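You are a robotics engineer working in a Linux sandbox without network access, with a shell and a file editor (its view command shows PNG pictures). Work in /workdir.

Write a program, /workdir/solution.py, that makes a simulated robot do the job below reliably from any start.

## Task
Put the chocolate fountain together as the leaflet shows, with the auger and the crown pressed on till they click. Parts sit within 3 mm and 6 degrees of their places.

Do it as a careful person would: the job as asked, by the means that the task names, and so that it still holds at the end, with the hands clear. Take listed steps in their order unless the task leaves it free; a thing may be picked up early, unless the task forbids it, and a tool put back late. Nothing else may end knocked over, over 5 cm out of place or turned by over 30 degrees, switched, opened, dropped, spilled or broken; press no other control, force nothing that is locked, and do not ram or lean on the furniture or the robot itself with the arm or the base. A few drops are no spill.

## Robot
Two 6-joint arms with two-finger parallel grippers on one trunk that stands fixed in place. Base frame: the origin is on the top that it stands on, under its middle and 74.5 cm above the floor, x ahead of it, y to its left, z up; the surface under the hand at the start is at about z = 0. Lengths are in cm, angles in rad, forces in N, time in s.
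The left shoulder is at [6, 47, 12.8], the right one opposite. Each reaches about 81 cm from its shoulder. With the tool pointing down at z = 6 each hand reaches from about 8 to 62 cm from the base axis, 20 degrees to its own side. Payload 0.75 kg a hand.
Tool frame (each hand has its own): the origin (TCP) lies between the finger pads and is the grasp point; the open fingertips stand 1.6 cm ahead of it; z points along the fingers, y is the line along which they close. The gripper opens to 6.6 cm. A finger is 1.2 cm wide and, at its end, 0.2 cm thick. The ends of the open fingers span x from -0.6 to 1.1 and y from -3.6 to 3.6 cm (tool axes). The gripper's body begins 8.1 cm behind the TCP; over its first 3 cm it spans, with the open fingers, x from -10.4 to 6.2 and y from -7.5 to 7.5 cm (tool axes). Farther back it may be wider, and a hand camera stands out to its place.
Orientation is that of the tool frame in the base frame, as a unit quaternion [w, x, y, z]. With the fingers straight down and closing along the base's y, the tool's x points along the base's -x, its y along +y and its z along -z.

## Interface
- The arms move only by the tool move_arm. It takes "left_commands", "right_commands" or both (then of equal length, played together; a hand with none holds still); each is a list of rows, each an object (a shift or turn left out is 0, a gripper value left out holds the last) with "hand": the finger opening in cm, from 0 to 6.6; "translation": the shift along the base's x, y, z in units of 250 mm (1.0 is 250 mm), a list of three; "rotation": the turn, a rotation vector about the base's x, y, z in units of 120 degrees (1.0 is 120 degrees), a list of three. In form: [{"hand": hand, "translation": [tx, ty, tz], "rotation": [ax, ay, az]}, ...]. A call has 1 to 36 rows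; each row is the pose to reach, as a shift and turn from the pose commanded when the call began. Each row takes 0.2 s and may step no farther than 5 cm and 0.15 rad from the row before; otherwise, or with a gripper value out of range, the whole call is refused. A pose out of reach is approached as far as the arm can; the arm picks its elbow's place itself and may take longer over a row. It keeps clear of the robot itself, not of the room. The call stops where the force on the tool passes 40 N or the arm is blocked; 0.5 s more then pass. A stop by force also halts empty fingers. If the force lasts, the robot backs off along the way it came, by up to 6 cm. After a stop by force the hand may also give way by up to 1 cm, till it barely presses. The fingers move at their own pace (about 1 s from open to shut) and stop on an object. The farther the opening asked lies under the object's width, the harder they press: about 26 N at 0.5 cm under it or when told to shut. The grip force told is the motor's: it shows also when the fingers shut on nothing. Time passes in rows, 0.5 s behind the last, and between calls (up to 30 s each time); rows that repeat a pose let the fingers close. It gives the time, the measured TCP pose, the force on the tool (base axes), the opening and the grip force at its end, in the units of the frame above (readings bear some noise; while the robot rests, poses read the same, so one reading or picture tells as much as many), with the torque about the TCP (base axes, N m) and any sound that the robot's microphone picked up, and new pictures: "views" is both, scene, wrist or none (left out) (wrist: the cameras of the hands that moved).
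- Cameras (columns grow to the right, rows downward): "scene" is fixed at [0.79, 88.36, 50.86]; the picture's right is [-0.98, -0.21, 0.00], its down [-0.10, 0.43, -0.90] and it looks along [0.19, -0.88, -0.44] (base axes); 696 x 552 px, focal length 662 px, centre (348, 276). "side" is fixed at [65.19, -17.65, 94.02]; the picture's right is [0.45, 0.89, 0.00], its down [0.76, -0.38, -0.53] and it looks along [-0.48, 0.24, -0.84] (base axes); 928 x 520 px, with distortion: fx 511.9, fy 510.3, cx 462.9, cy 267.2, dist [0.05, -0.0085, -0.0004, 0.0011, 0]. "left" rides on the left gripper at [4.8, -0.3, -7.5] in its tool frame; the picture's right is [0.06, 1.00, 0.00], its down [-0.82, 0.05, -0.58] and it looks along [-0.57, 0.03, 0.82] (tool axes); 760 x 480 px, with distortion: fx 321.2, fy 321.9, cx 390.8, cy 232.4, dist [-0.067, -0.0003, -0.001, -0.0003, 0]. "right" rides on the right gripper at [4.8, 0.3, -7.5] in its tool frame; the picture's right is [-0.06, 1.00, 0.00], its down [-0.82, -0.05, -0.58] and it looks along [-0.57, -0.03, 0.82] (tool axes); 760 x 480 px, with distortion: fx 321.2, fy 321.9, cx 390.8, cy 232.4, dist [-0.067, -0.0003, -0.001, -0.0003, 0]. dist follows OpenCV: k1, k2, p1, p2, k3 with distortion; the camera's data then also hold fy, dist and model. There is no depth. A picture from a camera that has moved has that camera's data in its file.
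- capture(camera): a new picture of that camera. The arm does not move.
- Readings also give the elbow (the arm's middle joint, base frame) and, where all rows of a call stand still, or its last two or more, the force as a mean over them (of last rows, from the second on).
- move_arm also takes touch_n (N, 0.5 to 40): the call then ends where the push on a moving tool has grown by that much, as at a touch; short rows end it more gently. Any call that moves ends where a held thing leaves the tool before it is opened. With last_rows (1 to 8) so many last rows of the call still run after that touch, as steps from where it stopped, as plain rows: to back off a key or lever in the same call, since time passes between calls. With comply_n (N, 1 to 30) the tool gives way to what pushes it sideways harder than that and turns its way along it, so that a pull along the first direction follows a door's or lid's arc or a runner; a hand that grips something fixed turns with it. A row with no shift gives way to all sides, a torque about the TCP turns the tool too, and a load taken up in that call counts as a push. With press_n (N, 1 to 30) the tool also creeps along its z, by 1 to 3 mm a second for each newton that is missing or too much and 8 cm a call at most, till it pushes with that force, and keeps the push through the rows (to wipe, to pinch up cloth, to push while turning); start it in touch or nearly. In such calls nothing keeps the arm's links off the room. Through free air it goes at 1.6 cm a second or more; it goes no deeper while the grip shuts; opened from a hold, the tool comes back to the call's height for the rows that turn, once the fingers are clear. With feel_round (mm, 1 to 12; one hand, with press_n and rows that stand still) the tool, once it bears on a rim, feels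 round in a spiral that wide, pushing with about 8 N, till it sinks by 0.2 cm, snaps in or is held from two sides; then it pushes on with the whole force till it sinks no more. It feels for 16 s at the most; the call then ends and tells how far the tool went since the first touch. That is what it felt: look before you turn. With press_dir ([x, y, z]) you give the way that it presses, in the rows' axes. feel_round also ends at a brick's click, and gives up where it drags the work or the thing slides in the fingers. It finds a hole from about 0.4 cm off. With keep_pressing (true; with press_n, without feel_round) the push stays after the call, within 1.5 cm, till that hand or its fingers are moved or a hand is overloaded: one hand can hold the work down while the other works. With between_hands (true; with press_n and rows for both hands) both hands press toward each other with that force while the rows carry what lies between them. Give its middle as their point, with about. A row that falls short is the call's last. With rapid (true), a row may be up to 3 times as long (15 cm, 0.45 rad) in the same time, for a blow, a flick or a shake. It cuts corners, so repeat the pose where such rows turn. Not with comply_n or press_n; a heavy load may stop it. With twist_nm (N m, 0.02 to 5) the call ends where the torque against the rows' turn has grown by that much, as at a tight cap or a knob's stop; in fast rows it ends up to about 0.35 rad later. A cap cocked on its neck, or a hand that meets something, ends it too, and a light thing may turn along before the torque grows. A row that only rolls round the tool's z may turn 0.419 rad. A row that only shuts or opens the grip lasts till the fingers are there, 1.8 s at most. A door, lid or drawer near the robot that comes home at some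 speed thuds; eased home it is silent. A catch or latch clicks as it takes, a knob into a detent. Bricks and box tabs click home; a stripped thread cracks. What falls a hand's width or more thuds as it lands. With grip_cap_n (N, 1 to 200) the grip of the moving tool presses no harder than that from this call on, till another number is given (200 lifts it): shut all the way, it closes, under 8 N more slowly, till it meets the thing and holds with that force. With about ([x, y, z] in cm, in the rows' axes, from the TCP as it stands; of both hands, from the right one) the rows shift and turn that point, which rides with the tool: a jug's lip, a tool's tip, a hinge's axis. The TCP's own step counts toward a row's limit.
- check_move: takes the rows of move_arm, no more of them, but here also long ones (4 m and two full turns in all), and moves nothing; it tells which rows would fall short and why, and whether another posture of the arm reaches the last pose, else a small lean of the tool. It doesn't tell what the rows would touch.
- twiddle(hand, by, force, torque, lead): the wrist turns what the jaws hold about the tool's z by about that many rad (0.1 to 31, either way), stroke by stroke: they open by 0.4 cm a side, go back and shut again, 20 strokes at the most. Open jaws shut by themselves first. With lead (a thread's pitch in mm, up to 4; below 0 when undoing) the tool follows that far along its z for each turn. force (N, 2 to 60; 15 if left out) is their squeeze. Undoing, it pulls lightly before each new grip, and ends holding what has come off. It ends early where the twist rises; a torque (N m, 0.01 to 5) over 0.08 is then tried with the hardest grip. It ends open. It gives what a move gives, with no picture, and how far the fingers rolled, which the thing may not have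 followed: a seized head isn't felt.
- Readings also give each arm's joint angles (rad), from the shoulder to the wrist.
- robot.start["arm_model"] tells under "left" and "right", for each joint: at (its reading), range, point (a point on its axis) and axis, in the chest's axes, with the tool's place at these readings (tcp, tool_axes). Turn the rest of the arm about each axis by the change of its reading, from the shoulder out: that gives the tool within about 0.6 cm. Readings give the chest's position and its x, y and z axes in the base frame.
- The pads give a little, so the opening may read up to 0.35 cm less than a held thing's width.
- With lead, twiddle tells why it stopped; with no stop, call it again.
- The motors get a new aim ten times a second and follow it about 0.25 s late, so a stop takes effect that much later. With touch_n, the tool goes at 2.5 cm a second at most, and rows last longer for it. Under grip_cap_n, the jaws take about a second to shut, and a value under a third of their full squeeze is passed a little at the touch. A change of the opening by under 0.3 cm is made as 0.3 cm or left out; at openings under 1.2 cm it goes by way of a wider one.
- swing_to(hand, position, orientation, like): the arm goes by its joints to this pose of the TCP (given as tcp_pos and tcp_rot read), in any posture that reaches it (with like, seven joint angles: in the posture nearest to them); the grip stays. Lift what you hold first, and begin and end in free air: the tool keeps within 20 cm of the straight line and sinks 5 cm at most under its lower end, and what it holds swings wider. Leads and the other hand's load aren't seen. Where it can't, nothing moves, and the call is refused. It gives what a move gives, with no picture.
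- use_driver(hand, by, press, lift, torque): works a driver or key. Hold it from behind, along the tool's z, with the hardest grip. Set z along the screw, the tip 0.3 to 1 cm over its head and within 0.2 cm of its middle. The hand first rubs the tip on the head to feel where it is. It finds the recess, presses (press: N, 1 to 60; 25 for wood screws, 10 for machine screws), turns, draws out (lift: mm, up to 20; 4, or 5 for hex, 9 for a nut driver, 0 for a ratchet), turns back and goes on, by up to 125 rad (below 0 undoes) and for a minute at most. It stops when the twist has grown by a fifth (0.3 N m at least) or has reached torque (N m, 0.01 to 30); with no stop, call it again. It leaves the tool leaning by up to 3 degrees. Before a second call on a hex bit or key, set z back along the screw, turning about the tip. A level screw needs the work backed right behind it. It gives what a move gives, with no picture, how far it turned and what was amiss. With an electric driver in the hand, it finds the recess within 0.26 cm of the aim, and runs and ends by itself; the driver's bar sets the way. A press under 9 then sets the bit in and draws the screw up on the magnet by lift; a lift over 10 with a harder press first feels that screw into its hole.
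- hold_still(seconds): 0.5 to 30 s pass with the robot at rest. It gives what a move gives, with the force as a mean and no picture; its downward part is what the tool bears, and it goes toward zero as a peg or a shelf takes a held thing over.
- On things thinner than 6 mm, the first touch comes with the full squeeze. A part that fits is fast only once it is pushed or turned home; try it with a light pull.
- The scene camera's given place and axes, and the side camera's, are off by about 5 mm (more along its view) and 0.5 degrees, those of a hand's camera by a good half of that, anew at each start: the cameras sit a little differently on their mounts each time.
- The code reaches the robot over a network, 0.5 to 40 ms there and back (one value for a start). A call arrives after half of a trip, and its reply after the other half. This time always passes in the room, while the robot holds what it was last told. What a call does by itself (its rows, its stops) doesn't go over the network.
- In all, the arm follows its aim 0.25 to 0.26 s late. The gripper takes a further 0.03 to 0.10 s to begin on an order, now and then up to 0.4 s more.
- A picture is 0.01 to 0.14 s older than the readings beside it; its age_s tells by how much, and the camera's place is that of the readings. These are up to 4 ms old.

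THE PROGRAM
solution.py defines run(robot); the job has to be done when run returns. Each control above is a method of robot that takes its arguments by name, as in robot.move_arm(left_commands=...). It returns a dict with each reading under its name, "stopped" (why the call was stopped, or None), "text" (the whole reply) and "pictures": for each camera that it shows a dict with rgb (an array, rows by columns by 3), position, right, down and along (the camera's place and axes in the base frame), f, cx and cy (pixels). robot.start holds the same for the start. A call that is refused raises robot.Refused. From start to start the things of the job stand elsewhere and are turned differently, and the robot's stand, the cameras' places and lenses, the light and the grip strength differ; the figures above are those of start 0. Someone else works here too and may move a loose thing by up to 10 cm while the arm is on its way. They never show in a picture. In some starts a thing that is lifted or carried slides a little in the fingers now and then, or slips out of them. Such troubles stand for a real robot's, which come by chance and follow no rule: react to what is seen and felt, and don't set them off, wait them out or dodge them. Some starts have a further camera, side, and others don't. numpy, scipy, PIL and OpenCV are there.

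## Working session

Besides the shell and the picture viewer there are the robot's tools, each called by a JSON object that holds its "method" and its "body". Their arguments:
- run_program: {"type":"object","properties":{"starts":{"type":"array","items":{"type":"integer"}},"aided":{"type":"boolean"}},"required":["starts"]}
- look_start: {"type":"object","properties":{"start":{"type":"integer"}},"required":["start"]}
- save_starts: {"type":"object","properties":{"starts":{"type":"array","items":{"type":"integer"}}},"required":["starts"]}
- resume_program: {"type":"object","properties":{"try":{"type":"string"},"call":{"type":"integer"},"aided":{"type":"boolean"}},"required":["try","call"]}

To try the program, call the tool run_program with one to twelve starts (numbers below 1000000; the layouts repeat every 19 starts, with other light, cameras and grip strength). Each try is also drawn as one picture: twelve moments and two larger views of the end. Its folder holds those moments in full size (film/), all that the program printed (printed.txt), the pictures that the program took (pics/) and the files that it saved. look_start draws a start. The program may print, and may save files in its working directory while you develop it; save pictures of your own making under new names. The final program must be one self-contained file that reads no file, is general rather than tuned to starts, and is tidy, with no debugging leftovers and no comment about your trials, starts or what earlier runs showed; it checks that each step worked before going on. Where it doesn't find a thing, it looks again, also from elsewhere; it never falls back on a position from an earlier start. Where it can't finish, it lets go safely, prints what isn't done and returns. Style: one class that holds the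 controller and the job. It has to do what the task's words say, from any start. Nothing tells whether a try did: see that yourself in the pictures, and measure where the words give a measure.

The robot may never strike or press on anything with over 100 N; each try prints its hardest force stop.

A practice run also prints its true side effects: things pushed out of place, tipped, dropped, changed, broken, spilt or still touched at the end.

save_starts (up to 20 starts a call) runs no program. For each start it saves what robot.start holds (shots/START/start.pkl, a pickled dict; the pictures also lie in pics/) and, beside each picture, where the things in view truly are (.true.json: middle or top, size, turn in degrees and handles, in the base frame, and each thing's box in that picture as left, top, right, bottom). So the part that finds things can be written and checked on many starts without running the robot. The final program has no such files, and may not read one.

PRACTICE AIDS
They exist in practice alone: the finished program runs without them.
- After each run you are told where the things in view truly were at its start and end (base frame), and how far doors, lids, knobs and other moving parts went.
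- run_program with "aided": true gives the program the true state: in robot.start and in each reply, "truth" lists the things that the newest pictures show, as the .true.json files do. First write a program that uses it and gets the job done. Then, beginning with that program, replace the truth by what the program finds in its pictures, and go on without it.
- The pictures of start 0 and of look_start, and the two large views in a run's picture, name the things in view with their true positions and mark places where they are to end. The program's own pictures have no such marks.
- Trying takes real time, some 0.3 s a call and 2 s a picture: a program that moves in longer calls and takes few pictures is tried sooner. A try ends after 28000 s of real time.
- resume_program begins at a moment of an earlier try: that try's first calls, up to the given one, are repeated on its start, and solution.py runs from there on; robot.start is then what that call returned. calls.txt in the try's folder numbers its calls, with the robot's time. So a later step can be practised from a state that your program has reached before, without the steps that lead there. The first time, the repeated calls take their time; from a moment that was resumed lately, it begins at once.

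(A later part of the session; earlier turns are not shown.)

```bash
cd /workdir/src; cat p3_job.py
```

```text
class FountainJob:
    """The estimator, the arm controller and the job. A step that goes wrong raises RuntimeError."""

    def __init__(self, robot):
        self.robot, self.reply = robot, robot.start
        self.command = {hand: self.reading(hand) for hand in HANDS}
        self.aim = self.joints()
        self.sense = {hand: np.ones(6, int) for hand in HANDS}
        self.trim = {hand: np.zeros((3, 6)) for hand in HANDS}
        self.random = np.random.default_rng(1)
        self.clicks = 0
        cameras = {hand + ' camera': hand for hand in HANDS}
        deviations = {**dict.fromkeys(HANDS, ARM_ERRORS), **dict.fromkeys(cameras, [.25, .25, .4, .006, .006, .006]),
                      **dict.fromkeys(SECTIONS, [0] * 6)}
        ends = np.cumsum([len(values) for values in deviations.values()])
        self.slot = {name: slice(end - len(deviations[name]), end) for name, end in zip(deviations, ends)}
        self.belief = SimpleNamespace(
            parent=dict(cameras), local={name: from_twist(MOUNT[hand]) for name, hand in cameras.items()},
            errors={hand: 0 * ARM_ERRORS for hand in HANDS},
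            spread=spread_of(*np.concatenate(list(deviations.values()))))

    # ---- Readings and the filter ----

    def reading(self, hand):
        rotation = Rotation.from_quat(np.roll(self.reply[hand + '_tcp_rot'], -1)).as_matrix()
        return pose_of(self.reply[hand + '_tcp_pos'], rotation)

    def joints(self):
        angles = {hand: solve_arm(hand, self.reading(hand), -.05) for hand in HANDS}
        for hand, signs in zip(HANDS, ([-1, 1, 1, -1, 1, -1], 1)):
            if angles[hand] is None:
                angles[hand] = np.delete(self.reply[hand + '_joint angles'], 2) * signs
        return angles

    def opening(self, hand):
        return self.reply[hand + '_gripper_width']

    def parts(self, *parents):
        """The known parts that rest on the table (None), on the base or in a hand; all if none is named."""
        known = self.belief.parent
        return [name for name in SECTIONS if name in known and (not parents or known[name] in parents)]

    def locate(self, frame, joints):
        """A frame's true pose, and its twist in base axes per unit of each error in the filter."""
        if frame is None:
            return np.eye(4), np.zeros((6, len(self.belief.spread)))
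        pose, effect = self.locate(self.belief.parent.get(frame), joints)
        if frame in HANDS:
            arm = chain(frame, joints[frame])
            basis = error_basis(arm)
            pose = arm.pose @ from_twist(basis @ self.belief.errors[frame])
        else:
            pose, basis = pose @ self.belief.local[frame], np.eye(6)
        effect[:, self.slot[frame]] = adjoint(pose) @ basis
        return pose, effect

    def relative(self, frame, origin, joints=None):
        """A frame's pose in the axes of origin, and its own twist per unit of each error."""
        (pose, effect), (zero, zero_effect) = (self.locate(f, joints or self.joints()) for f in (frame, origin))
        return inverse(zero) @ pose, adjoint(inverse(pose)) @ (effect - zero_effect)

    def pose(self, frame, origin=None):
        return self.relative(frame, origin)[0]

    def attach(self, name, parent, spread, pose=None):
        """Lets a part ride on parent from now on; with a pose, all that was known of it is dropped."""
        belief, slot = self.belief, self.slot[name]
        carry = np.eye(len(belief.spread))
        belief.local[name], carry[slot] = self.relative(name, parent) if pose is None else (pose, 0)
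        belief.parent[name] = parent
        belief.spread = carry @ belief.spread @ carry.T
        belief.spread[slot, slot] += spread

    def slack(self, name):
        """The covariance of what may have happened to a part unseen: a nudge, or a slide in the grip."""
        slack, slot, parent = np.zeros_like(self.belief.spread), self.slot[name], self.belief.parent[name]
        spin = .15 * (name == 'auger')
        if parent in HANDS:
            grip = adjoint(pose_of([0, 0, STEPS[name].grip + .3], self.belief.local[name][:3, :3].T))
            slack[slot, slot] = grip @ spread_of(.25, .06, .25, .02, .07, .02) @ grip.T + spread_of(0, 0, 0, 0, 0, spin)
        elif parent:
            slack[slot, slot] = spread_of(.08, .08, .15, .02, .02, spin)
            slack[self.slot['base'], self.slot['base']] = spread_of(.3, .3, 0, 0, 0, 0)
        else:
            slack[slot, slot] = spread_of(.4, .4, .03, .008, .008, spin)
        return slack

    def measure(self, shot, name, shape, slack=0, least=.2):
        """Fits an outline to a picture and, if it agrees well enough, corrects the filter by it."""
        belief = self.belief
        pose, effect = self.relative(name, shot.camera, shot.joints)
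        wide = effect @ (belief.spread + slack) @ effect.T + 1e-10 * np.eye(6)
        found = fit(shot.view, pose, wide, shape)
        found.good = found.quality > least
        if not found.good:
            return found
        noise = np.linalg.inv(found.information + 1e-3 * np.eye(6))
        surprise = found.twist + noise @ np.linalg.solve(wide, found.twist)
        sight = .003 * np.r_[inverse(pose)[:3, 3], 0, 0, 0]
        noise += spread_of(.02, .02, .02, .004, .004, .004) + np.outer(sight, sight)
        if surprise @ np.linalg.solve(effect @ belief.spread @ effect.T + noise, surprise) > 18:
            belief.spread = belief.spread + slack
        shared = effect @ belief.spread
        gain = np.linalg.solve(shared @ effect.T + noise, shared).T
        spread, change = belief.spread - gain @ shared, gain @ surprise
        belief.spread = (spread + spread.T) / 2
        for hand in HANDS:
            belief.errors[hand] += change[self.slot[hand]]
        for frame, local in belief.local.items():
            belief.local[frame] = local @ from_twist(change[self.slot[frame]])
        return found

    # ---- Looking ----

    def shoot(self, hand, calibrate=False):
        """Takes a picture with a hand's camera; the fingers in it tell how the camera is mounted."""
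        picture = self.robot.capture(camera=hand)['pictures'][hand]
        shot = SimpleNamespace(camera=hand + ' camera', joints=self.joints())
        if calibrate:
            shot.view = make_view(picture)
            self.measure(shot, hand, lambda eye: finger_outline(self.opening(hand)), least=.35)
        hulls = [apply(self.pose(each, shot.camera), points) for each in HANDS for hull in FINGER_HULLS
                 for points in both_fingers(hull, self.opening(each))]
        shot.view = make_view(picture, [hull for hull in hulls if hull[:, 2].min() > 0])
        return shot

    def see(self, shot, name):
        """Measures one part in a picture, leaving out the edges that other parts hide."""
        others = {each: self.relative(name, each, shot.joints)[0] for each in self.parts() if each != name}
        eyes = {each: self.relative(shot.camera, each, shot.joints)[0][:3, 3] for each in others}

        def shape(eye):
            points, tangents = outline(name, eye)
            for each, pose in others.items():
                if np.linalg.norm(pose[:2, 3]) < 25:
                    keep = ~hidden(each, apply(pose, points), eyes[each])
                    points, tangents = points[keep], tangents[keep]
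            return points, tangents

        return self.measure(shot, name, shape, self.slack(name), .17)

    def look(self, *hands):
        """Measures all parts in new pictures of these hands, and returns the names of those seen."""
        for name in self.parts(*HANDS):
            self.belief.spread += .1 * self.slack(name)
        seen = set()
        for hand in hands:
            shot = self.shoot(hand)
            near = {name: np.linalg.norm(self.pose(name, shot.camera)[:3, 3]) for name in self.parts()}
            seen |= {name for name in near if near[name] < 50 and self.see(shot, name).good}
        return seen

    def overlaps(self, name, pose):
        return any(np.hypot(*(self.pose(each) - pose)[:2, 3]) < .75 * (RADIUS[each] + RADIUS[name])
                   for each in self.parts(None) if each != name)

    def identify(self, name, shots):
        """Searches the pictures for a part on the table, and keeps the place that most of them bear out."""
        before, best = self.belief, (.2, None)
        rest, guesses = pose_of([0, 0, 0 if name == 'base' else .3]), []
        for shot in shots:
            camera = self.relative(shot.camera, None, shot.joints)[0]
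            guesses += [(pose, shot) for pose in scan(shot.view, camera, name, rest)[:12]
                        if not self.overlaps(name, pose)][:2]
        for pose, first in guesses:
            for spin in np.arange(6 if name == 'auger' else 1) * np.pi / 3:
                self.belief = deepcopy(before)
                self.attach(name, None, spread_of(1, 1, .03 if name == 'base' else .2, .004, .004, .3 * (name == 'auger')),
                            pose @ pose_of(rotation=turn([0, 0, spin])))
                fits = [self.see(first, name)]
                if fits[0].good:
                    fits += [self.see(shot, name) for shot in shots if shot is not first]
                weights = np.array([found.share ** 2 for found in fits])
                merit = weights @ [found.quality for found in fits] / (weights.sum() + .3)
                if merit > best[0] and not self.overlaps(name, self.pose(name)):
                    best = merit, self.belief
        self.belief = best[1] or before

    def survey(self, hand, names):
        """Looks over a hand's half of the table for these parts, and from other places if one is missing."""
        for name in names:
            self.belief.parent.pop(name, None)
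        for scatter in (0, 4, 6):
            shots = []
            for x, y, offset, pitch in SURVEY:
                point = np.array([x, y * np.sign(SHOULDER[hand][1]), 30]) + scatter * self.random.uniform([-.5, -1, 0], 1)
                self.travel(hand, pose_of(point, facing(hand, point, offset, pitch)))
                shots.append(self.shoot(hand, calibrate=True))
                for name in self.parts():
                    self.see(shots[-1], name)
            for name in names:
                if name not in self.parts():
                    self.identify(name, shots)
            if set(names) <= set(self.parts()):
                break

    # ---- Moving ----

    def joints_for(self, hand, pose, margin=.02):
        """The joint readings at which the tool truly has this pose, or None."""
        joints = solve_arm(hand, pose, -.05)
        for _ in range(2):
            if joints is not None:
                error = from_twist(error_basis(chain(hand, joints)) @ self.belief.errors[hand])
                joints = solve_arm(hand, pose @ inverse(error), margin)
        return joints

    def note(self, reply):
        """Takes in a reply; the farther an arm has moved, the less is known of its wandering error."""
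        before, self.reply = self.joints(), reply
        self.clicks += any(word in reply.get('heard', '') or 'heard: ' + word in reply['text'] for word in ('snap', 'click'))
        for hand, joints in self.joints().items():
            kept = np.exp(-np.linalg.norm(joints - before[hand]) - .01)
            rest = slice(self.slot[hand].start, self.slot[hand].start + 6)
            self.belief.errors[hand][:6] *= kept
            self.belief.spread[rest] *= kept
            self.belief.spread[:, rest] *= kept
            self.belief.spread[rest, rest] += (1 - kept ** 2) * spread_of(*ARM_ERRORS[:6])

    def send(self, hand, commands, opening=None):
        """Plays commanded joint angles as rows of move_arm, splitting steps that are too long."""
        poses = [self.command[hand]]
        for joints in commands:
            start = poses[-1]
            step = to_twist(inverse(start) @ chain(hand, joints).pose)
            count = int(max(np.linalg.norm(step[:3]) / 4.8, np.linalg.norm(step[3:]) / .145)) + 1
            poses += [start @ from_twist(step * (i + 1) / count) for i in range(count)]
        while len(poses) > 1:
            rows = []
            for pose in poses[1:37]:
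                rotation = to_twist(pose @ inverse(poses[0]))[3:]
                if np.linalg.norm(rotation) > 2.8:
                    break
                rows.append({'translation': ((pose - poses[0])[:3, 3] / 25).tolist(),
                             'rotation': (rotation / np.radians(120)).tolist(),
                             **({} if opening is None else {'hand': float(opening)})})
            self.note(self.robot.move_arm(**{hand + '_commands': rows}))
            poses = poses[len(rows):]
            self.command[hand] = poses[0]
            if self.reply['stopped']:
                self.command[hand], self.aim[hand] = self.reading(hand), self.joints()[hand]
                raise RuntimeError(f'the {hand} arm was stopped: {self.reply["stopped"]}')

    def drive(self, hand, path, pushes=None, opening=None):
        """Runs through joint angles, leading the joints by their friction and by a downward push."""
        commands = []
        for joints, push in zip(path, np.zeros(len(path)) if pushes is None else pushes):
            change, arm = joints - self.aim[hand], chain(hand, joints)
            sense = np.where(abs(change) > 3e-4, np.sign(change), self.sense[hand]).astype(int)
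            self.aim[hand], self.sense[hand] = joints, sense
            commands.append(joints + friction_lead(arm, sense) + self.trim[hand][sense, range(6)]
                            - push * arm.jacobian[2] / 100 / STIFFNESS)
        self.send(hand, commands + commands[-1:], opening)

    def settle(self, hand):
        """Corrects the joints that have come to rest off their aim, and learns the lead they need."""
        for _ in range(4):
            aim, error = self.aim[hand], self.aim[hand] - self.joints()[hand]
            miss = chain(hand, aim).jacobian @ error
            if np.linalg.norm(miss * [1, 1, .5, 6, 6, 1]) < .12:
                return
            off = abs(error) > [.0006, .001, .001, .002, .002, .003]
            short = off & (error * self.sense[hand] > 0)
            self.trim[hand][self.sense[hand], range(6)] += np.clip(error, -.02, .02) * np.where(short, .8, .5 * off)
            self.aim[hand] = aim - error * off
            self.drive(hand, [aim])

    def glide(self, hand, goal, pace=1.5):
        """Moves the tool in a straight line, by pace (cm) a row."""
        start = self.pose(hand)
        step = to_twist(inverse(start) @ goal)
        count = int(np.linalg.norm(step * [1, 1, 1, 20, 20, 20]) / pace) + 1
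        path = [self.joints_for(hand, start @ from_twist(step * (i + 1) / count)) for i in range(count)]
        if any(joints is None for joints in path):
            raise RuntimeError(f'the {hand} arm cannot reach {goal[:3, 3].round(1)}')
        self.aim[hand] = self.joints()[hand]
        self.drive(hand, path)

    def grip(self, hand, opening):
        self.drive(hand, [self.aim[hand]] * 5, opening=opening)

    def aloft(self, hand, pose):
        """The pose raised, as far as the arm can, till the hand and its load are above all other parts."""
        held = self.parts(hand)
        lowest = min([pose[2, 3] - 2, *(apply(pose, HAND_SPHERES[:, :3])[:, 2] - HAND_SPHERES[:, 3]),
                      *((pose @ self.belief.local[name])[2, 3] for name in held)])
        top = max([HEIGHT['auger'] + .5] + [STEPS[name].seat + HEIGHT[name] for name in self.parts('base')])
        for rise in np.arange(top + 2.5 - lowest, 0, -.5):
            if self.joints_for(hand, raised(pose, rise), .03) is not None:
                return raised(pose, rise)
        return pose

    def travel(self, hand, goal):
        """Goes up, across by the joints, and down to the goal."""
        here = self.pose(hand)
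        start, end = self.aloft(hand, here), self.aloft(hand, goal)
        joints = self.joints_for(hand, end)
        if joints is None:
            raise RuntimeError(f'the {hand} arm cannot reach {goal[:3, 3].round(1)}')
        if start[2, 3] > here[2, 3] + .5:
            self.glide(hand, start)
        count = int(np.linalg.norm(joints - self.aim[hand]) / (.05 if self.parts(hand) else .08)) + 3
        shares = (1 - np.cos(np.linspace(0, np.pi, count + 1)[1:, None])) / 2
        self.drive(hand, self.aim[hand] + shares * (joints - self.aim[hand]))
        if end is not goal:
            self.glide(hand, goal)

    def clearance(self, hand, joints, ignored):
        """The least gap between the gripper's body or forearm and the table, the parts and the robot."""
        arm = chain(hand, joints)
        centres = np.vstack([apply(arm.pose, HAND_SPHERES[:, :3]), np.linspace(arm.points[2], arm.points[4], 6),
                             np.linspace(arm.points[1], arm.points[2], 6)[2:]])
        radii = np.r_[HAND_SPHERES[:, 3], [4] * 10]
        posts = [(self.pose(name), RADIUS[name], HEIGHT[name]) for name in self.parts(None, 'base') if name not in ignored]
        posts += [(np.eye(4), 200, 1), (pose_of([-3, 0, 0]), 8, 100), (pose_of(SHOULDER[hand] * [1, 1, 0]), 7, 14)]
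        gaps = []
        for pose, radius, height in posts:
            x, y, z = apply(inverse(pose), centres).T
            gaps.append(np.hypot(np.maximum(np.hypot(x, y) - radius, 0), z - np.clip(z, 0, height)) - radii)
        return np.min(gaps)

    def approach(self, hand, point, pitch, side, rise, ignored, past=0.):
        """The cost and pose of the best way to bring the fingertips to a point, with room to rise."""
        best = np.inf, None
        for offset in side * np.array([14, 22, 30, 40, 50, 65, 80, 95, 110]):
            axes = facing(hand, point, offset, pitch)
            ahead = np.cross([0, 0, 1], axes[:, 1])
            pose = pose_of(point + past * ahead - axes @ FINGER_HULLS[0][1], axes)
            low, high = (self.joints_for(hand, raised(pose, height), .07) for height in (0, rise))
            if low is not None and high is not None:
                wrist = np.hypot(*(chain(hand, low).points[4] - SHOULDER[hand])[:2])
                cost = (abs(offset) / 50 + max(3 - self.clearance(hand, low, ignored), 0) ** 2
                        + max(14 - wrist, 0) / 4 + 5 * max(.4 - min(low[4], high[4]), 0))
                best = min(best, (cost, pose), key=lambda entry: entry[0])
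        return best

    # ---- The job ----

    def wake(self):
        """Draws both hands back to their own sides, with their cameras turned up front."""
        for hand in HANDS:
            pose = self.pose(hand)
            line = (pose[:3, 3] - SHOULDER[hand])[:2]
            pose[:3, 3] = *(SHOULDER[hand][:2] + 30 * line / np.linalg.norm(line)), 32
            self.glide(hand, pose, 3)
        for hand in HANDS:
            point = SHOULDER[hand] * [1, .75, 0] + [26, 0, 32]
            self.travel(hand, pose_of(point, facing(hand, point, 20, 25)))
            self.anchor(hand)

    def anchor(self, hand):
        """Gives the arm its command anew as a whole, since rows only ever shift it."""
        pose = self.command[hand]
        orientation = np.roll(Rotation.from_matrix(pose[:3, :3]).as_quat(), 1)
        self.note(self.robot.swing_to(hand=hand, position=pose[:3, 3].tolist(), orientation=orientation.tolist()))

    def watch(self, hand):
        """Parks the idle hand where its camera sees the fountain from the side."""
        base = self.pose('base')[:3, 3]
        line = (SHOULDER[hand] - base)[:2] + [14, 0]
        point = np.r_[base[:2] + 24 * line / np.linalg.norm(line), 26]
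        pose = pose_of(point, tool_axes(np.arctan2(-line[1], -line[0]), np.radians(80)))
        if np.linalg.norm(self.pose(hand) - pose) > 2:
            self.travel(hand, pose)

    def plan(self, name):
        """Tool poses that take the part where it is and hold it on its seat, with one lean for both."""
        step, options = STEPS[name], []
        source = apply(self.pose(name), np.array([0, 0, step.grip]))
        target = apply(self.pose('base'), np.array([0, 0, step.seat + step.grip]))
        for rank, pitch in enumerate(step.pitches):
            for side in (1, -1):
                take = self.approach(step.hand, source, pitch, side, 17, [name], step.past)
                put = self.approach(step.hand, target, pitch, side, self.headroom() - step.seat, SECTIONS, step.past)
                options.append((take[0] + put[0] + rank / 2, take[1], put[1]))
        cost, take, put = min(options, key=lambda entry: entry[0])
        if cost > 12:
            raise RuntimeError(f'there is no free way to carry the {name}')
        return take, put

    def headroom(self):
        """A height just over the fountain as it now stands."""
        return 1 + max([HEIGHT['base']] + [STEPS[name].seat + HEIGHT[name] for name in self.parts('base')])

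    def expect(self, name, *hands):
        if name not in self.look(*hands):
            raise RuntimeError(f'the {name} is not seen where it should be')

    def pick(self, name):
        """Takes the part, closing in on it look by look. Returns the tool's pose for its seat."""
        step, hand = STEPS[name], STEPS[name].hand
        take, put = self.plan(name)
        spot = np.array([0, 0, step.grip])
        offset = take[:3, 3] - apply(self.pose(name), spot)
        self.travel(hand, raised(take, 9))
        for height in (3, 0, 0):
            self.expect(name, hand)
            take[:3, 3] = apply(self.pose(name), spot) + offset
            self.glide(hand, raised(take, height), .8)
            self.settle(hand)
        self.grip(hand, max(step.width - 1, 0))
        if abs(self.opening(hand) - step.width) > .6:
            raise RuntimeError(f'the fingers did not close on the {name}')
        self.attach(name, hand, spread_of(.1, .1, .05, 0, 0, 0))
        self.belief.spread += .3 * self.slack(name)
        self.glide(hand, raised(take, 3), .5)
        self.expect(name, hand)
        return put

    def holding(self, name, point, height):
        """The tool's pose that holds the part upright, with its axis at this height at the point."""
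        axes = self.pose(name)[:3, :3]
        upright = pose_of(point - [0, 0, height], turn(np.cross(axes[:, 2], [0, 0, 1])) @ axes)
        return upright @ inverse(self.belief.local[name])

    def line_up(self, name, guide, level, height, gap):
        """Brings the held part to gap over a mouth, and corrects by the pictures till it is centred."""
        hand = STEPS[name].hand
        for _ in range(4):
            self.glide(hand, self.holding(name, apply(self.pose(guide), np.array([0, 0, level + gap])), height), .6)
            self.settle(hand)
            self.expect(name, other(hand), hand)
            miss = apply(self.pose(name, guide), np.array([0, 0, height])) - [0, 0, level + gap]
            if np.hypot(*miss[:2]) < .1 and abs(miss[2]) < .3 and tilt(self.pose(name)) < .025:
                return

    def insert(self, name, put):
        step, hand = STEPS[name], STEPS[name].hand
        self.travel(hand, raised(put, self.headroom() + .5 - step.seat))
        self.expect(name, other(hand), hand)
        for mouth in step.mouths:
            self.line_up(name, *mouth, .5)
        seat = apply(self.pose(step.mouths[-1][0]), np.array([0, 0, step.mouths[-1][1]]))
        seat[2] = self.pose('base')[2, 3] + step.seat
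        self.glide(hand, self.holding(name, seat, .3), .25)
        self.look(other(hand), hand)

    def press(self, name):
        hand = STEPS[name].hand
        clicks = self.clicks
        for force in range(4, 28, 4):
            self.drive(hand, [self.aim[hand]] * 4, np.linspace(force - 3, force, 4))
            self.look(other(hand), hand)
            if self.clicks > clicks:
                break
        self.drive(hand, [self.aim[hand]] * 8, np.linspace(force, 0, 8))

    def release(self, name):
        step, hand = STEPS[name], STEPS[name].hand
        self.attach(name, 'base', spread_of(.08, .08, .15, .03, .03, 0))
        self.grip(hand, min(step.width + 1.5, 6.6))
        self.glide(hand, raised(self.pose(hand), 2), .5)
        self.grip(hand, 6.6)
        self.look(other(hand), hand)

    def run(self):
        self.wake()
        self.survey('left', ['bowl', 'base', 'tower', 'auger'])
        self.travel('left', pose_of([30, 35, 32], facing('left', [30, 35, 32], 20, 25)))
        self.survey('right', ['large tier', 'middle tier', 'small tier', 'crown'])
        for name, step in STEPS.items():
            self.watch(other(step.hand))
            self.insert(name, self.pick(name))
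            if name in CLICKING:
                self.press(name)
            self.release(name)


def run(robot):
    FountainJob(robot).run()
```

```bash
cd /workdir/src; cat dbg.py; ls /workdir /workdir/dev /workdir/runs; cd ../dev; cat lg.sh sh.py tr.py slide.py core.py
```

```text
# ================= development wrapper =================
import pickle, traceback, time
np.set_printoptions(precision=2, suppress=True, linewidth=220)
TN = {'chocolate fountain base': 'base', 'fountain bowl': 'bowl', 'fountain tower': 'tower', 'fountain crown': 'crown'}
class Spy:
    def __init__(s, robot): s.r = robot; s.start = robot.start; s.Refused = robot.Refused; s.n = 0; s.truth = {}; s.pic = None; s.take(robot.start)
    def take(s, r):
        for t in r.get('truth') or []: s.truth[TN.get(t['name'], t['name'])] = dict(t, n=s.n)
    def __getattr__(s, k):
        def f(**kw):
            r = getattr(s.r, k)(**kw); s.n += 1; s.take(r)
            if k == 'capture': s.pic = r['pictures'][kw['camera']]
            return r
        return f
class Dbg(FountainJob):
    def __init__(s, robot):
        s.out = open('log.txt', 'w'); s.quiet = 0; s.shots = []; s.depth = 0; s.moves = []; s.states = {}
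        super().__init__(Spy(robot))
    def say(s, *a): print(f'[{s.robot.n} {s.reply["time"]}]' + ' ' * s.depth, *a, file=s.out, flush=True)
    def note(s, r):
        super().note(r)
        x = ' | '.join(l for l in r['text'].split('\n') if not l.startswith(('time:', 'left_', 'right_', 'chest', 'left joints', 'right joints')))
        if x: s.say('TEXT', x)
    def send(s, hand, commands, opening=None):
        try: super().send(hand, commands, opening)
        finally:
            q = s.joints()[hand]; e = s.aim[hand] - q; r = s.reply
            s.moves.append(dict(n=s.robot.n, hand=hand, cmd=commands[-1], aim=s.aim[hand], q=q, sense=s.sense[hand], F=r.get(hand + '_mean force', r[hand + '_wrist_force']), M=r[hand + '_wrist_torque']))
            s.say('mv', hand[0], len(commands), s.pose(hand)[:3, 3], 'off', -(chain(hand, q).jacobian @ e)[:3], 'dq', (-e * 1000).round(0), 'F', np.round(r.get(hand + '_mean force', r[hand + '_wrist_force']), 0), 'w', s.opening(hand), r[hand + '_gripper_force'])
    def shoot(s, hand, calibrate=False):
        shot = super().shoot(hand, calibrate); p = dict(s.robot.pic); p['rgb'] = cv2.imencode('.jpg', p['rgb'], [1, 95])[1]
        shot.rec = dict(n=s.robot.n, hand=hand, pic=p, truth=dict(s.robot.truth), joints=shot.joints, belief=deepcopy(s.belief), reply={k: v for k, v in s.reply.items() if k != 'pictures'}, fits={})
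        s.shots.append(shot.rec); return shot
    def vs(s, name, truth=None):
        P = s.pose(name); c = apply(P, np.array([0, 0, HEIGHT[name] / 2])); t = (truth or s.robot.truth).get(name)
        o = f'{name} {P[:3, 3]} tilt {np.degrees(P[:2, 2]).round(1)}'
        if t and t['n'] >= s.robot.n - 2: o += f' ERR {c - t["centre"]} true z {t["foot_top_z"][0]} tilt {t.get("tilt")}'
        return o
    def measure(s, shot, name, shape, *a, **k):
        T = s.relative(name, shot.camera, shot.joints)[0]
        f = super().measure(shot, name, shape, *a, **k)
        if not s.quiet and f.count:
            s.say(f' fit {shot.camera[0]} {name} q {f.quality:.2f} in {f.inliers:.2f} sh {f.share:.2f} n {f.count}', f.twist * [1, 1, 1, 57.3, 57.3, 57.3], '' if f.good else 'BAD')
            if hasattr(shot, 'rec'):
                T = T @ from_twist(f.twist); shot.rec['fits'][name] = (f.good, f.quality, trace(shot.view, T, *shape(inverse(T)[:3, 3])).pixels.astype(np.float32))
        return f
    def look(s, *h, **k):
        seen = super().look(*h, **k)
        for n in s.parts():
            if n in seen: s.say(' est', s.vs(n), s.belief.parent[n] or '')
        return seen
    def identify(s, name, *a, **k):
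        s.quiet += 1; t = time.process_time()
        try: r = super().identify(name, *a, **k)
        finally: s.quiet -= 1
        tr = s.robot.truth.get(name)
        s.say('IDENT', s.vs(name) if name in s.parts() else name + ' MISSING', r, tr and tr['centre'], f'{time.process_time() - t:.1f}s'); return r
def _wrap(k):
    def f(s, *a, **kw):
        s.say('>>', k, *[x for x in a if not isinstance(x, np.ndarray)]); s.depth += 1
        try: return getattr(FountainJob, k)(s, *a, **kw)
        except RuntimeError as e:
            if not getattr(e, 'told', 0): e.told = 1; s.say('RAISE', k, e)
            raise
        finally: s.depth -= 1
    setattr(Dbg, k, f)
for _k in 'wake survey watch pick insert line_up press release lower recover put_down verify refind stand_up thread fit_part'.split():
    if hasattr(FountainJob, _k): _wrap(_k)
def run(robot):
    j = Dbg(robot)
    try: j.run()
    except Exception: j.say(traceback.format_exc()); print(traceback.format_exc()[-600:])
    finally:
        pickle.dump(dict(shots=j.shots, moves=j.moves, belief=j.belief), open('log.pkl', 'wb')); print('calls', j.robot.n, 'pics', len(j.shots), 'time', j.reply['time'], 'cpu', round(time.process_time()))
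/workdir:
dev
pics
runs
shots
solution.py
src
start0
v

/workdir/dev:
ba.py
base.py
core.py
e1.py
e2.py
e3.py
e4.py
e5.py
kin.py
lg.sh
log.txt
mont.py
poses3.pkl
poses3b.pkl
qs.py
s1.py
s2.py
sh.py
slide.py
t1.py
t2.py
t3.py
t4.py
t5.py
t6.py
t7.py
t8.py
t9.py
tr.py
u1.py
u2.py
u3.py
u4.py
u5.py
u6.py
u7.py
u8.py
vis.py

/workdir/runs:
002_start0
003_start0
004_start0
004_start2
005_start0
006_start1
006_start10
006_start15
006_start3
006_start4
006_start5
006_start6
006_start9
007_start0
008_start0
008_start1
008_start2
008_start3
009_start0
#!/bin/bash
# lg.sh run from to [keepfits]
f=/workdir/runs/$1/log.txt
awk -v a=$2 -v b=$3 -v k=$4 '/>> (pick|fit_part)/{n=$5; if(n=="")n=$NF} /^\[/{c=substr($1,2)+0} c>=a&&c<=b&&(k==2||(!/ fit /&&!/ est /)||index($0,"est " n)||(k==1&&/ fit /&&index($0," " n " ")))' $f | sed 's/  */ /g; s/\. / /g; s/\.\]/]/g; s/\[ /[/g' | cut -c1-200
from core import *
import sys
# sh.py run cols scale n...   (n:x0,y0,x1,y1 crops)
D=pickle.load(open(f'../runs/{sys.argv[1]}/log.pkl','rb')); ims=[]; cols=int(sys.argv[2]); sc=float(sys.argv[3])
for a in sys.argv[4:]:
    n,*box=a.split(':'); raw=n.endswith('r'); n=int(n.rstrip('r'))
    s=min(D['shots'],key=lambda s:abs(s['n']-n)); p=dict(s['pic']); p['rgb']=cv2.imdecode(p['rgb'],1)
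    v=make_view(p); v.free[:]=1; im=show(v,[] if raw else [f[2][::2] for f in s['fits'].values() if f[0]],sc)
    for f in s['fits'].values():
        if not f[0] and not raw:
            for q in f[2][::2]: cv2.circle(im,tuple(((q+.5)*sc).astype(int)),1,(255,0,255),-1)
    if box: x0,y0,x1,y1=[int(float(x)*sc) for x in box[0].split(',')]; im=im[y0:y1,x0:x1]
    ims.append(lab(im,f"{s['n']} {s['hand']}"))
mont(ims,cols,'../v/a.png')
from core import *
import sys
# truth history of things: prints changes
for run in sys.argv[2:]:
  D=pickle.load(open(f'../runs/{run}/log.pkl','rb')); last={}
  for s in D['shots']:
    for k,t in s['truth'].items():
        if sys.argv[1] in k:
            v=(t['centre'],t.get('tilt'),t['foot_top_z'])
            if last.get(k)!=v: print(s['n'],k,*v,t['yaw'],s['belief'].parent.get(k)); last[k]=v
from core import *
import sys
for run in sys.argv[1:]:
    D=pickle.load(open(f'../runs/{run}/log.pkl','rb')); H={}
    for s in D['shots']:
        for k,p in s['belief'].parent.items():
            if k in SECTIONS and p in HANDS:
                T=inverse(s['belief'].local[k]); H.setdefault(k,[]).append((round(apply(T,FINGER_HULLS[0][1])[2],1),round(180-np.degrees(tilt(T)))))
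    for k,v in H.items():
        o=[v[0]]
        for x in v:
            if abs(x[0]-o[-1][0])>.15 or abs(x[1]-o[-1][1])>2: o.append(x)
        print(run,k,' '.join(f'{a}/{b}' for a,b in o))
exec(open('/workdir/src/p1_geom.py').read()+open('/workdir/src/p2_vis.py').read())
import pickle,time
from mont import *
np.set_printoptions(precision=2,suppress=True,linewidth=200)
TN={'base':'chocolate fountain base','bowl':'fountain bowl','tower':'fountain tower','crown':'fountain crown'}
MOUNT={'left':from_twist(np.array([4.77,-.28,-7.46,-.4902,-.4614,1.4592])),'right':from_twist(np.array([4.76,.31,-7.46,-.4686,-.4978,1.5745]))}
def show(view,sets,scale=1):
    im=(view.image-25).clip(0,255).astype(np.uint8); im[view.free==0,2]//=2; im[view.free==0,2]+=100
    im=cv2.resize(im,None,fx=scale,fy=scale,interpolation=cv2.INTER_CUBIC)
    for e in sets:
        for p in e: cv2.circle(im,tuple((((p+.5)*scale-.5)*16).round().astype(int)),11,(0,255,0),-1,cv2.LINE_AA,4)
    return im
def reading(last,h):
    q=last[h+'_tcp_rot']; return pose_of(last[h+'_tcp_pos'],Rotation.from_quat([*q[1:],q[0]]).as_matrix())
def prep(e):
    h=e['cam']; w=e['last'][h+'_gripper_width']; v=make_view(e['pic']); T=inverse(MOUNT[h]); A=adjoint(MOUNT[h]); C=A@np.diag([.25,.25,.4]+[.006]*3)**2@A.T
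    f=fit(v,T,C,lambda eye:finger_outline(w)); T=T@from_twist(f.twist)
    return make_view(e['pic'],[apply(T,p) for H in FINGER_HULLS for p in both_fingers(H,w)]),reading(e['last'],h)@inverse(T),f
```

View /workdir/start0/pics/000_side.png

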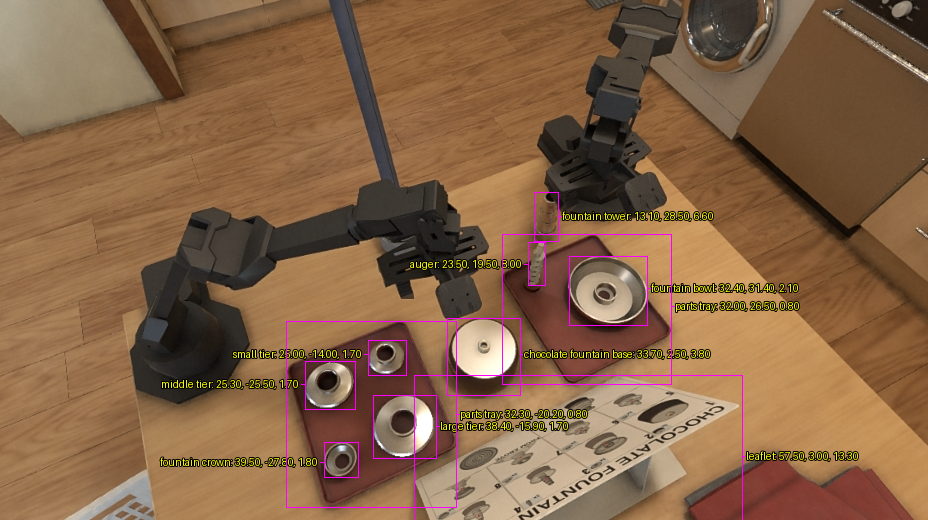

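View /workdir/start0/pics/000_scene.png

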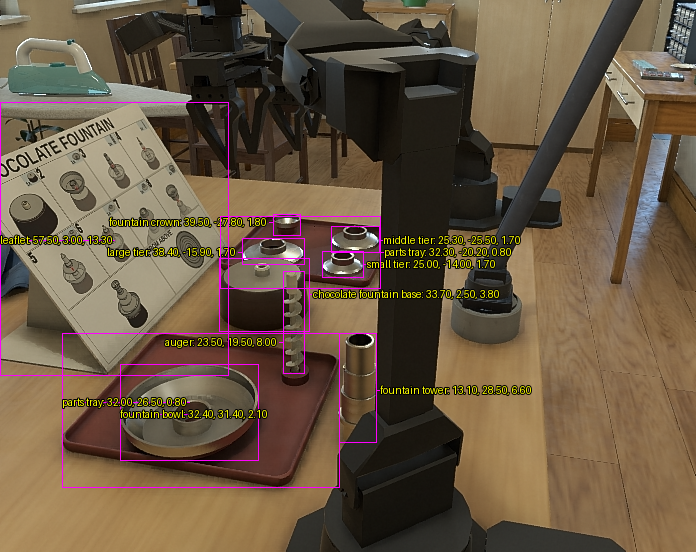

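```bash
cd /workdir; ls runs/008_start3 runs/008_start3/film; cat runs/008_start3/printed.txt; nproc; python3 - <<'E'
import json,glob
for s in range(19):
    fs=glob.glob(f'shots/{s}/pics/*.true.json')+glob.glob(f'shots/{s}/*.true.json')
    T={}
    for f in fs:
        d=json.load(open(f))
        if isinstance(d,dict): d=d.get('things',d)
        for t in d: T[t['name']]=t
    print(s,' '.join(f"{k.replace('fountain ','').replace('chocolate ','')}({t['centre'][0]:.0f},{t['centre'][1]:.0f})" for k,t in sorted(T.items()) if 'centre' in t))
print(json.dumps(T,indent=None)[:3500])
E
```

```text
runs/008_start3:
calls.txt
film
film.png
log.pkl
log.txt
pics
printed.txt
solution.py

runs/008_start3/film:
00_0s.png
01_33s.png
02_73s.png
03_122s.png
04_144s.png
05_183s.png
06_217s.png
07_269s.png
08_318s.png
09_399s.png
10_468s.png
11_559s.png
calls 387 pics 144 time 558.8 cpu 68
2
0 auger(24,20) base(34,2) bowl(32,31) crown(40,-28) tower(13,28) large tier(38,-16) leaflet(58,3) middle tier(25,-26) parts tray(32,26) small tier(25,-14)
1 auger(22,11) base(26,-7) bowl(35,20) crown(43,-37) tower(23,26) large tier(38,-26) leaflet(61,-13) middle tier(25,-36) parts tray(31,18) small tier(24,-24)
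2 auger(24,20) base(23,3) bowl(38,28) crown(40,-30) tower(22,35) large tier(38,-16) leaflet(58,4) middle tier(25,-26) parts tray(32,26) small tier(26,-13)
3 auger(23,21) base(33,3) bowl(36,29) crown(42,-26) tower(17,38) large tier(38,-16) leaflet(58,3) middle tier(25,-25) parts tray(32,-20) small tier(26,-14)
4 auger(24,9) base(34,-7) bowl(36,18) crown(39,-39) tower(12,25) large tier(37,-28) leaflet(59,-15) middle tier(25,-39) parts tray(32,-33) small tier(24,-27)
5 auger(24,20) base(34,4) bowl(36,28) crown(34,-27) tower(12,30) large tier(38,-13) leaflet(58,3) middle tier(25,-24) parts tray(32,26) small tier(24,-12)
6 auger(24,13) base(24,-6) bowl(36,22) crown(41,-39) tower(13,22) large tier(38,-28) leaflet(61,-15) middle tier(25,-37) parts tray(32,-32) small tier(25,-25)
7 auger(24,14) base(33,-2) bowl(36,24) crown(38,-32) tower(8,24) large tier(37,-21) leaflet(61,-10) middle tier(25,-32) parts tray(31,-26) small tier(23,-20)
8 auger(23,8) base(27,-8) bowl(35,16) crown(42,-38) tower(22,24) large tier(37,-26) leaflet(58,-16) middle tier(24,-37) parts tray(31,15) small tier(23,-25)
9 auger(24,24) base(32,9) bowl(36,36) crown(41,-24) tower(22,41) large tier(38,-11) middle tier(25,-21) parts tray(32,-16) small tier(23,-9)
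10 auger(18,20) base(26,4) bowl(31,28) crown(33,-30) tower(4,30) large tier(33,-15) leaflet(52,3) middle tier(20,-26) parts tray(27,26) small tier(20,-14)
11 auger(24,20) base(27,4) bowl(36,28) crown(38,-28) tower(10,26) large tier(36,-14) leaflet(58,3) middle tier(25,-27) parts tray(31,-20) small tier(22,-14)
12 auger(24,20) base(26,2) bowl(36,28) crown(37,-27) tower(9,29) large tier(38,-14) leaflet(57,1) middle tier(25,-25) parts tray(32,-19) small tier(22,-14)
13 auger(23,22) base(26,1) bowl(34,33) crown(36,-30) tower(22,31) large tier(38,-16) leaflet(58,3) middle tier(25,-26) parts tray(32,-20) small tier(24,-14)
14 auger(22,20) base(31,3) bowl(35,29) crown(42,-29) tower(20,37) large tier(38,-16) leaflet(58,2) middle tier(26,-26) parts tray(32,-21) small tier(25,-15)
15 auger(24,13) candle plinth(29,-14) base(35,-7) bowl(36,21) crown(42,-37) tower(17,32) herb garden tank(29,-26) large tier(37,-24) leaflet(58,-14) middle tier(25,-34) parts tray(29,7) small tier(24,-23)
16 auger(24,20) base(34,4) bowl(36,28) crown(38,-30) tower(11,34) large tier(37,-16) leaflet(58,3) middle tier(25,-27) parts tray(32,26) small tier(21,-16)
17 auger(17,15) base(21,-2) bowl(29,25) crown(36,-34) tower(14,29) large tier(34,-24) leaflet(52,-2) middle tier(20,-31) parts tray(27,-26) small tier(20,-20)
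18 auger(18,20) base(24,3) bowl(28,30) crown(33,-29) tower(9,27) large tier(30,-18) leaflet(52,3) middle tier(20,-30) parts tray(27,26) small tier(17,-19)
{"chocolate fountain base": {"name": "chocolate fountain base", "centre": [24.2, 3.1, 3.8], "size": [14.0, 14.0, 7.6], "yaw": 166.0, "tilt": 0, "foot_top_z": [0.0, 7.6], "box": [123, -40, 287, 118]}, "fountain bowl": {"name": "fountain bowl", "centre": [28.5, 30.2, 2.1], "size": [15.5, 15.5, 3.4], "yaw": 92.0, "tilt": 0, "foot_top_z": [0.4, 3.8], "box": [396, 22, 543, 176]}, "fountain tower": {"name": "fountain tower", "centre": [8.8, 26.9, 6.6], "size": [4.7, 4.7, 13.2], "yaw": 8.0, "tilt": 0, "foot_top_z": [0.0, 13.2], "box": [438, -121, 490, -95]}, "large tier": {"name": "large tier", "centre": [30.3, -17.8, 1.7], "size": [11.2, 11.2, 2.5], "yaw": -78.0, "tilt": 0, "foot_top_z": [0.4, 2.9], "box": [21, 44, 115, 149]}, "middle tier": {"name": "middle tier", "centre": [19.9, -30.3, 1.7], "size": [9.2, 9.2, 2.5], "yaw": -78.0, "tilt": 0, "foot_top_z": [0.4, 2.9], "box": [-54, -34, 16, 76]}, "small tier": {"name": "small tier", "centre": [16.8, -19.2, 1.7], "size": [7.2, 7.2, 2.5], "yaw": -78.0, "tilt": 0, "foot_top_z": [0.4, 2.9], "box": [-13, -66, 67, 28]}, "auger": {"name": "auger", "centre": [18.5, 19.5, 8.0], "size": [2.3, 2.3, 15.2], "yaw": -90.0, "tilt": 0, "foot_top_z": [0.4, 15.6], "box": [347, -60, 385, 2]}, "fountain crown": {"name": "fountain crown", "centre": [33.2, -29.0, 1.8], "size": [5.4, 5.4, 2.7], "yaw": -78.0, "tilt": 0, "foot_top_z": [0.4, 3.1], "box": [-29, 103, 21, 153]}, "leaflet": {"name": "leaflet", "centre": [52.5, 3.0, 13.3], "size": [42.0, 19.3, 26.5], "yaw": -90.0, "tilt": 0, "foot_top_z": [0.0, 26.5], "box": [65, 192, 400, 479]}, "parts tray": {"name": "parts tray", "centre": [27.0, 26.5,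 0.8], "size": [24.0, 27.0, 1.6], "yaw": -90.0, "tilt": 0, "foot_top_z": [0.0, 1.6], "box": [317, -73, 579, 203]}}
```

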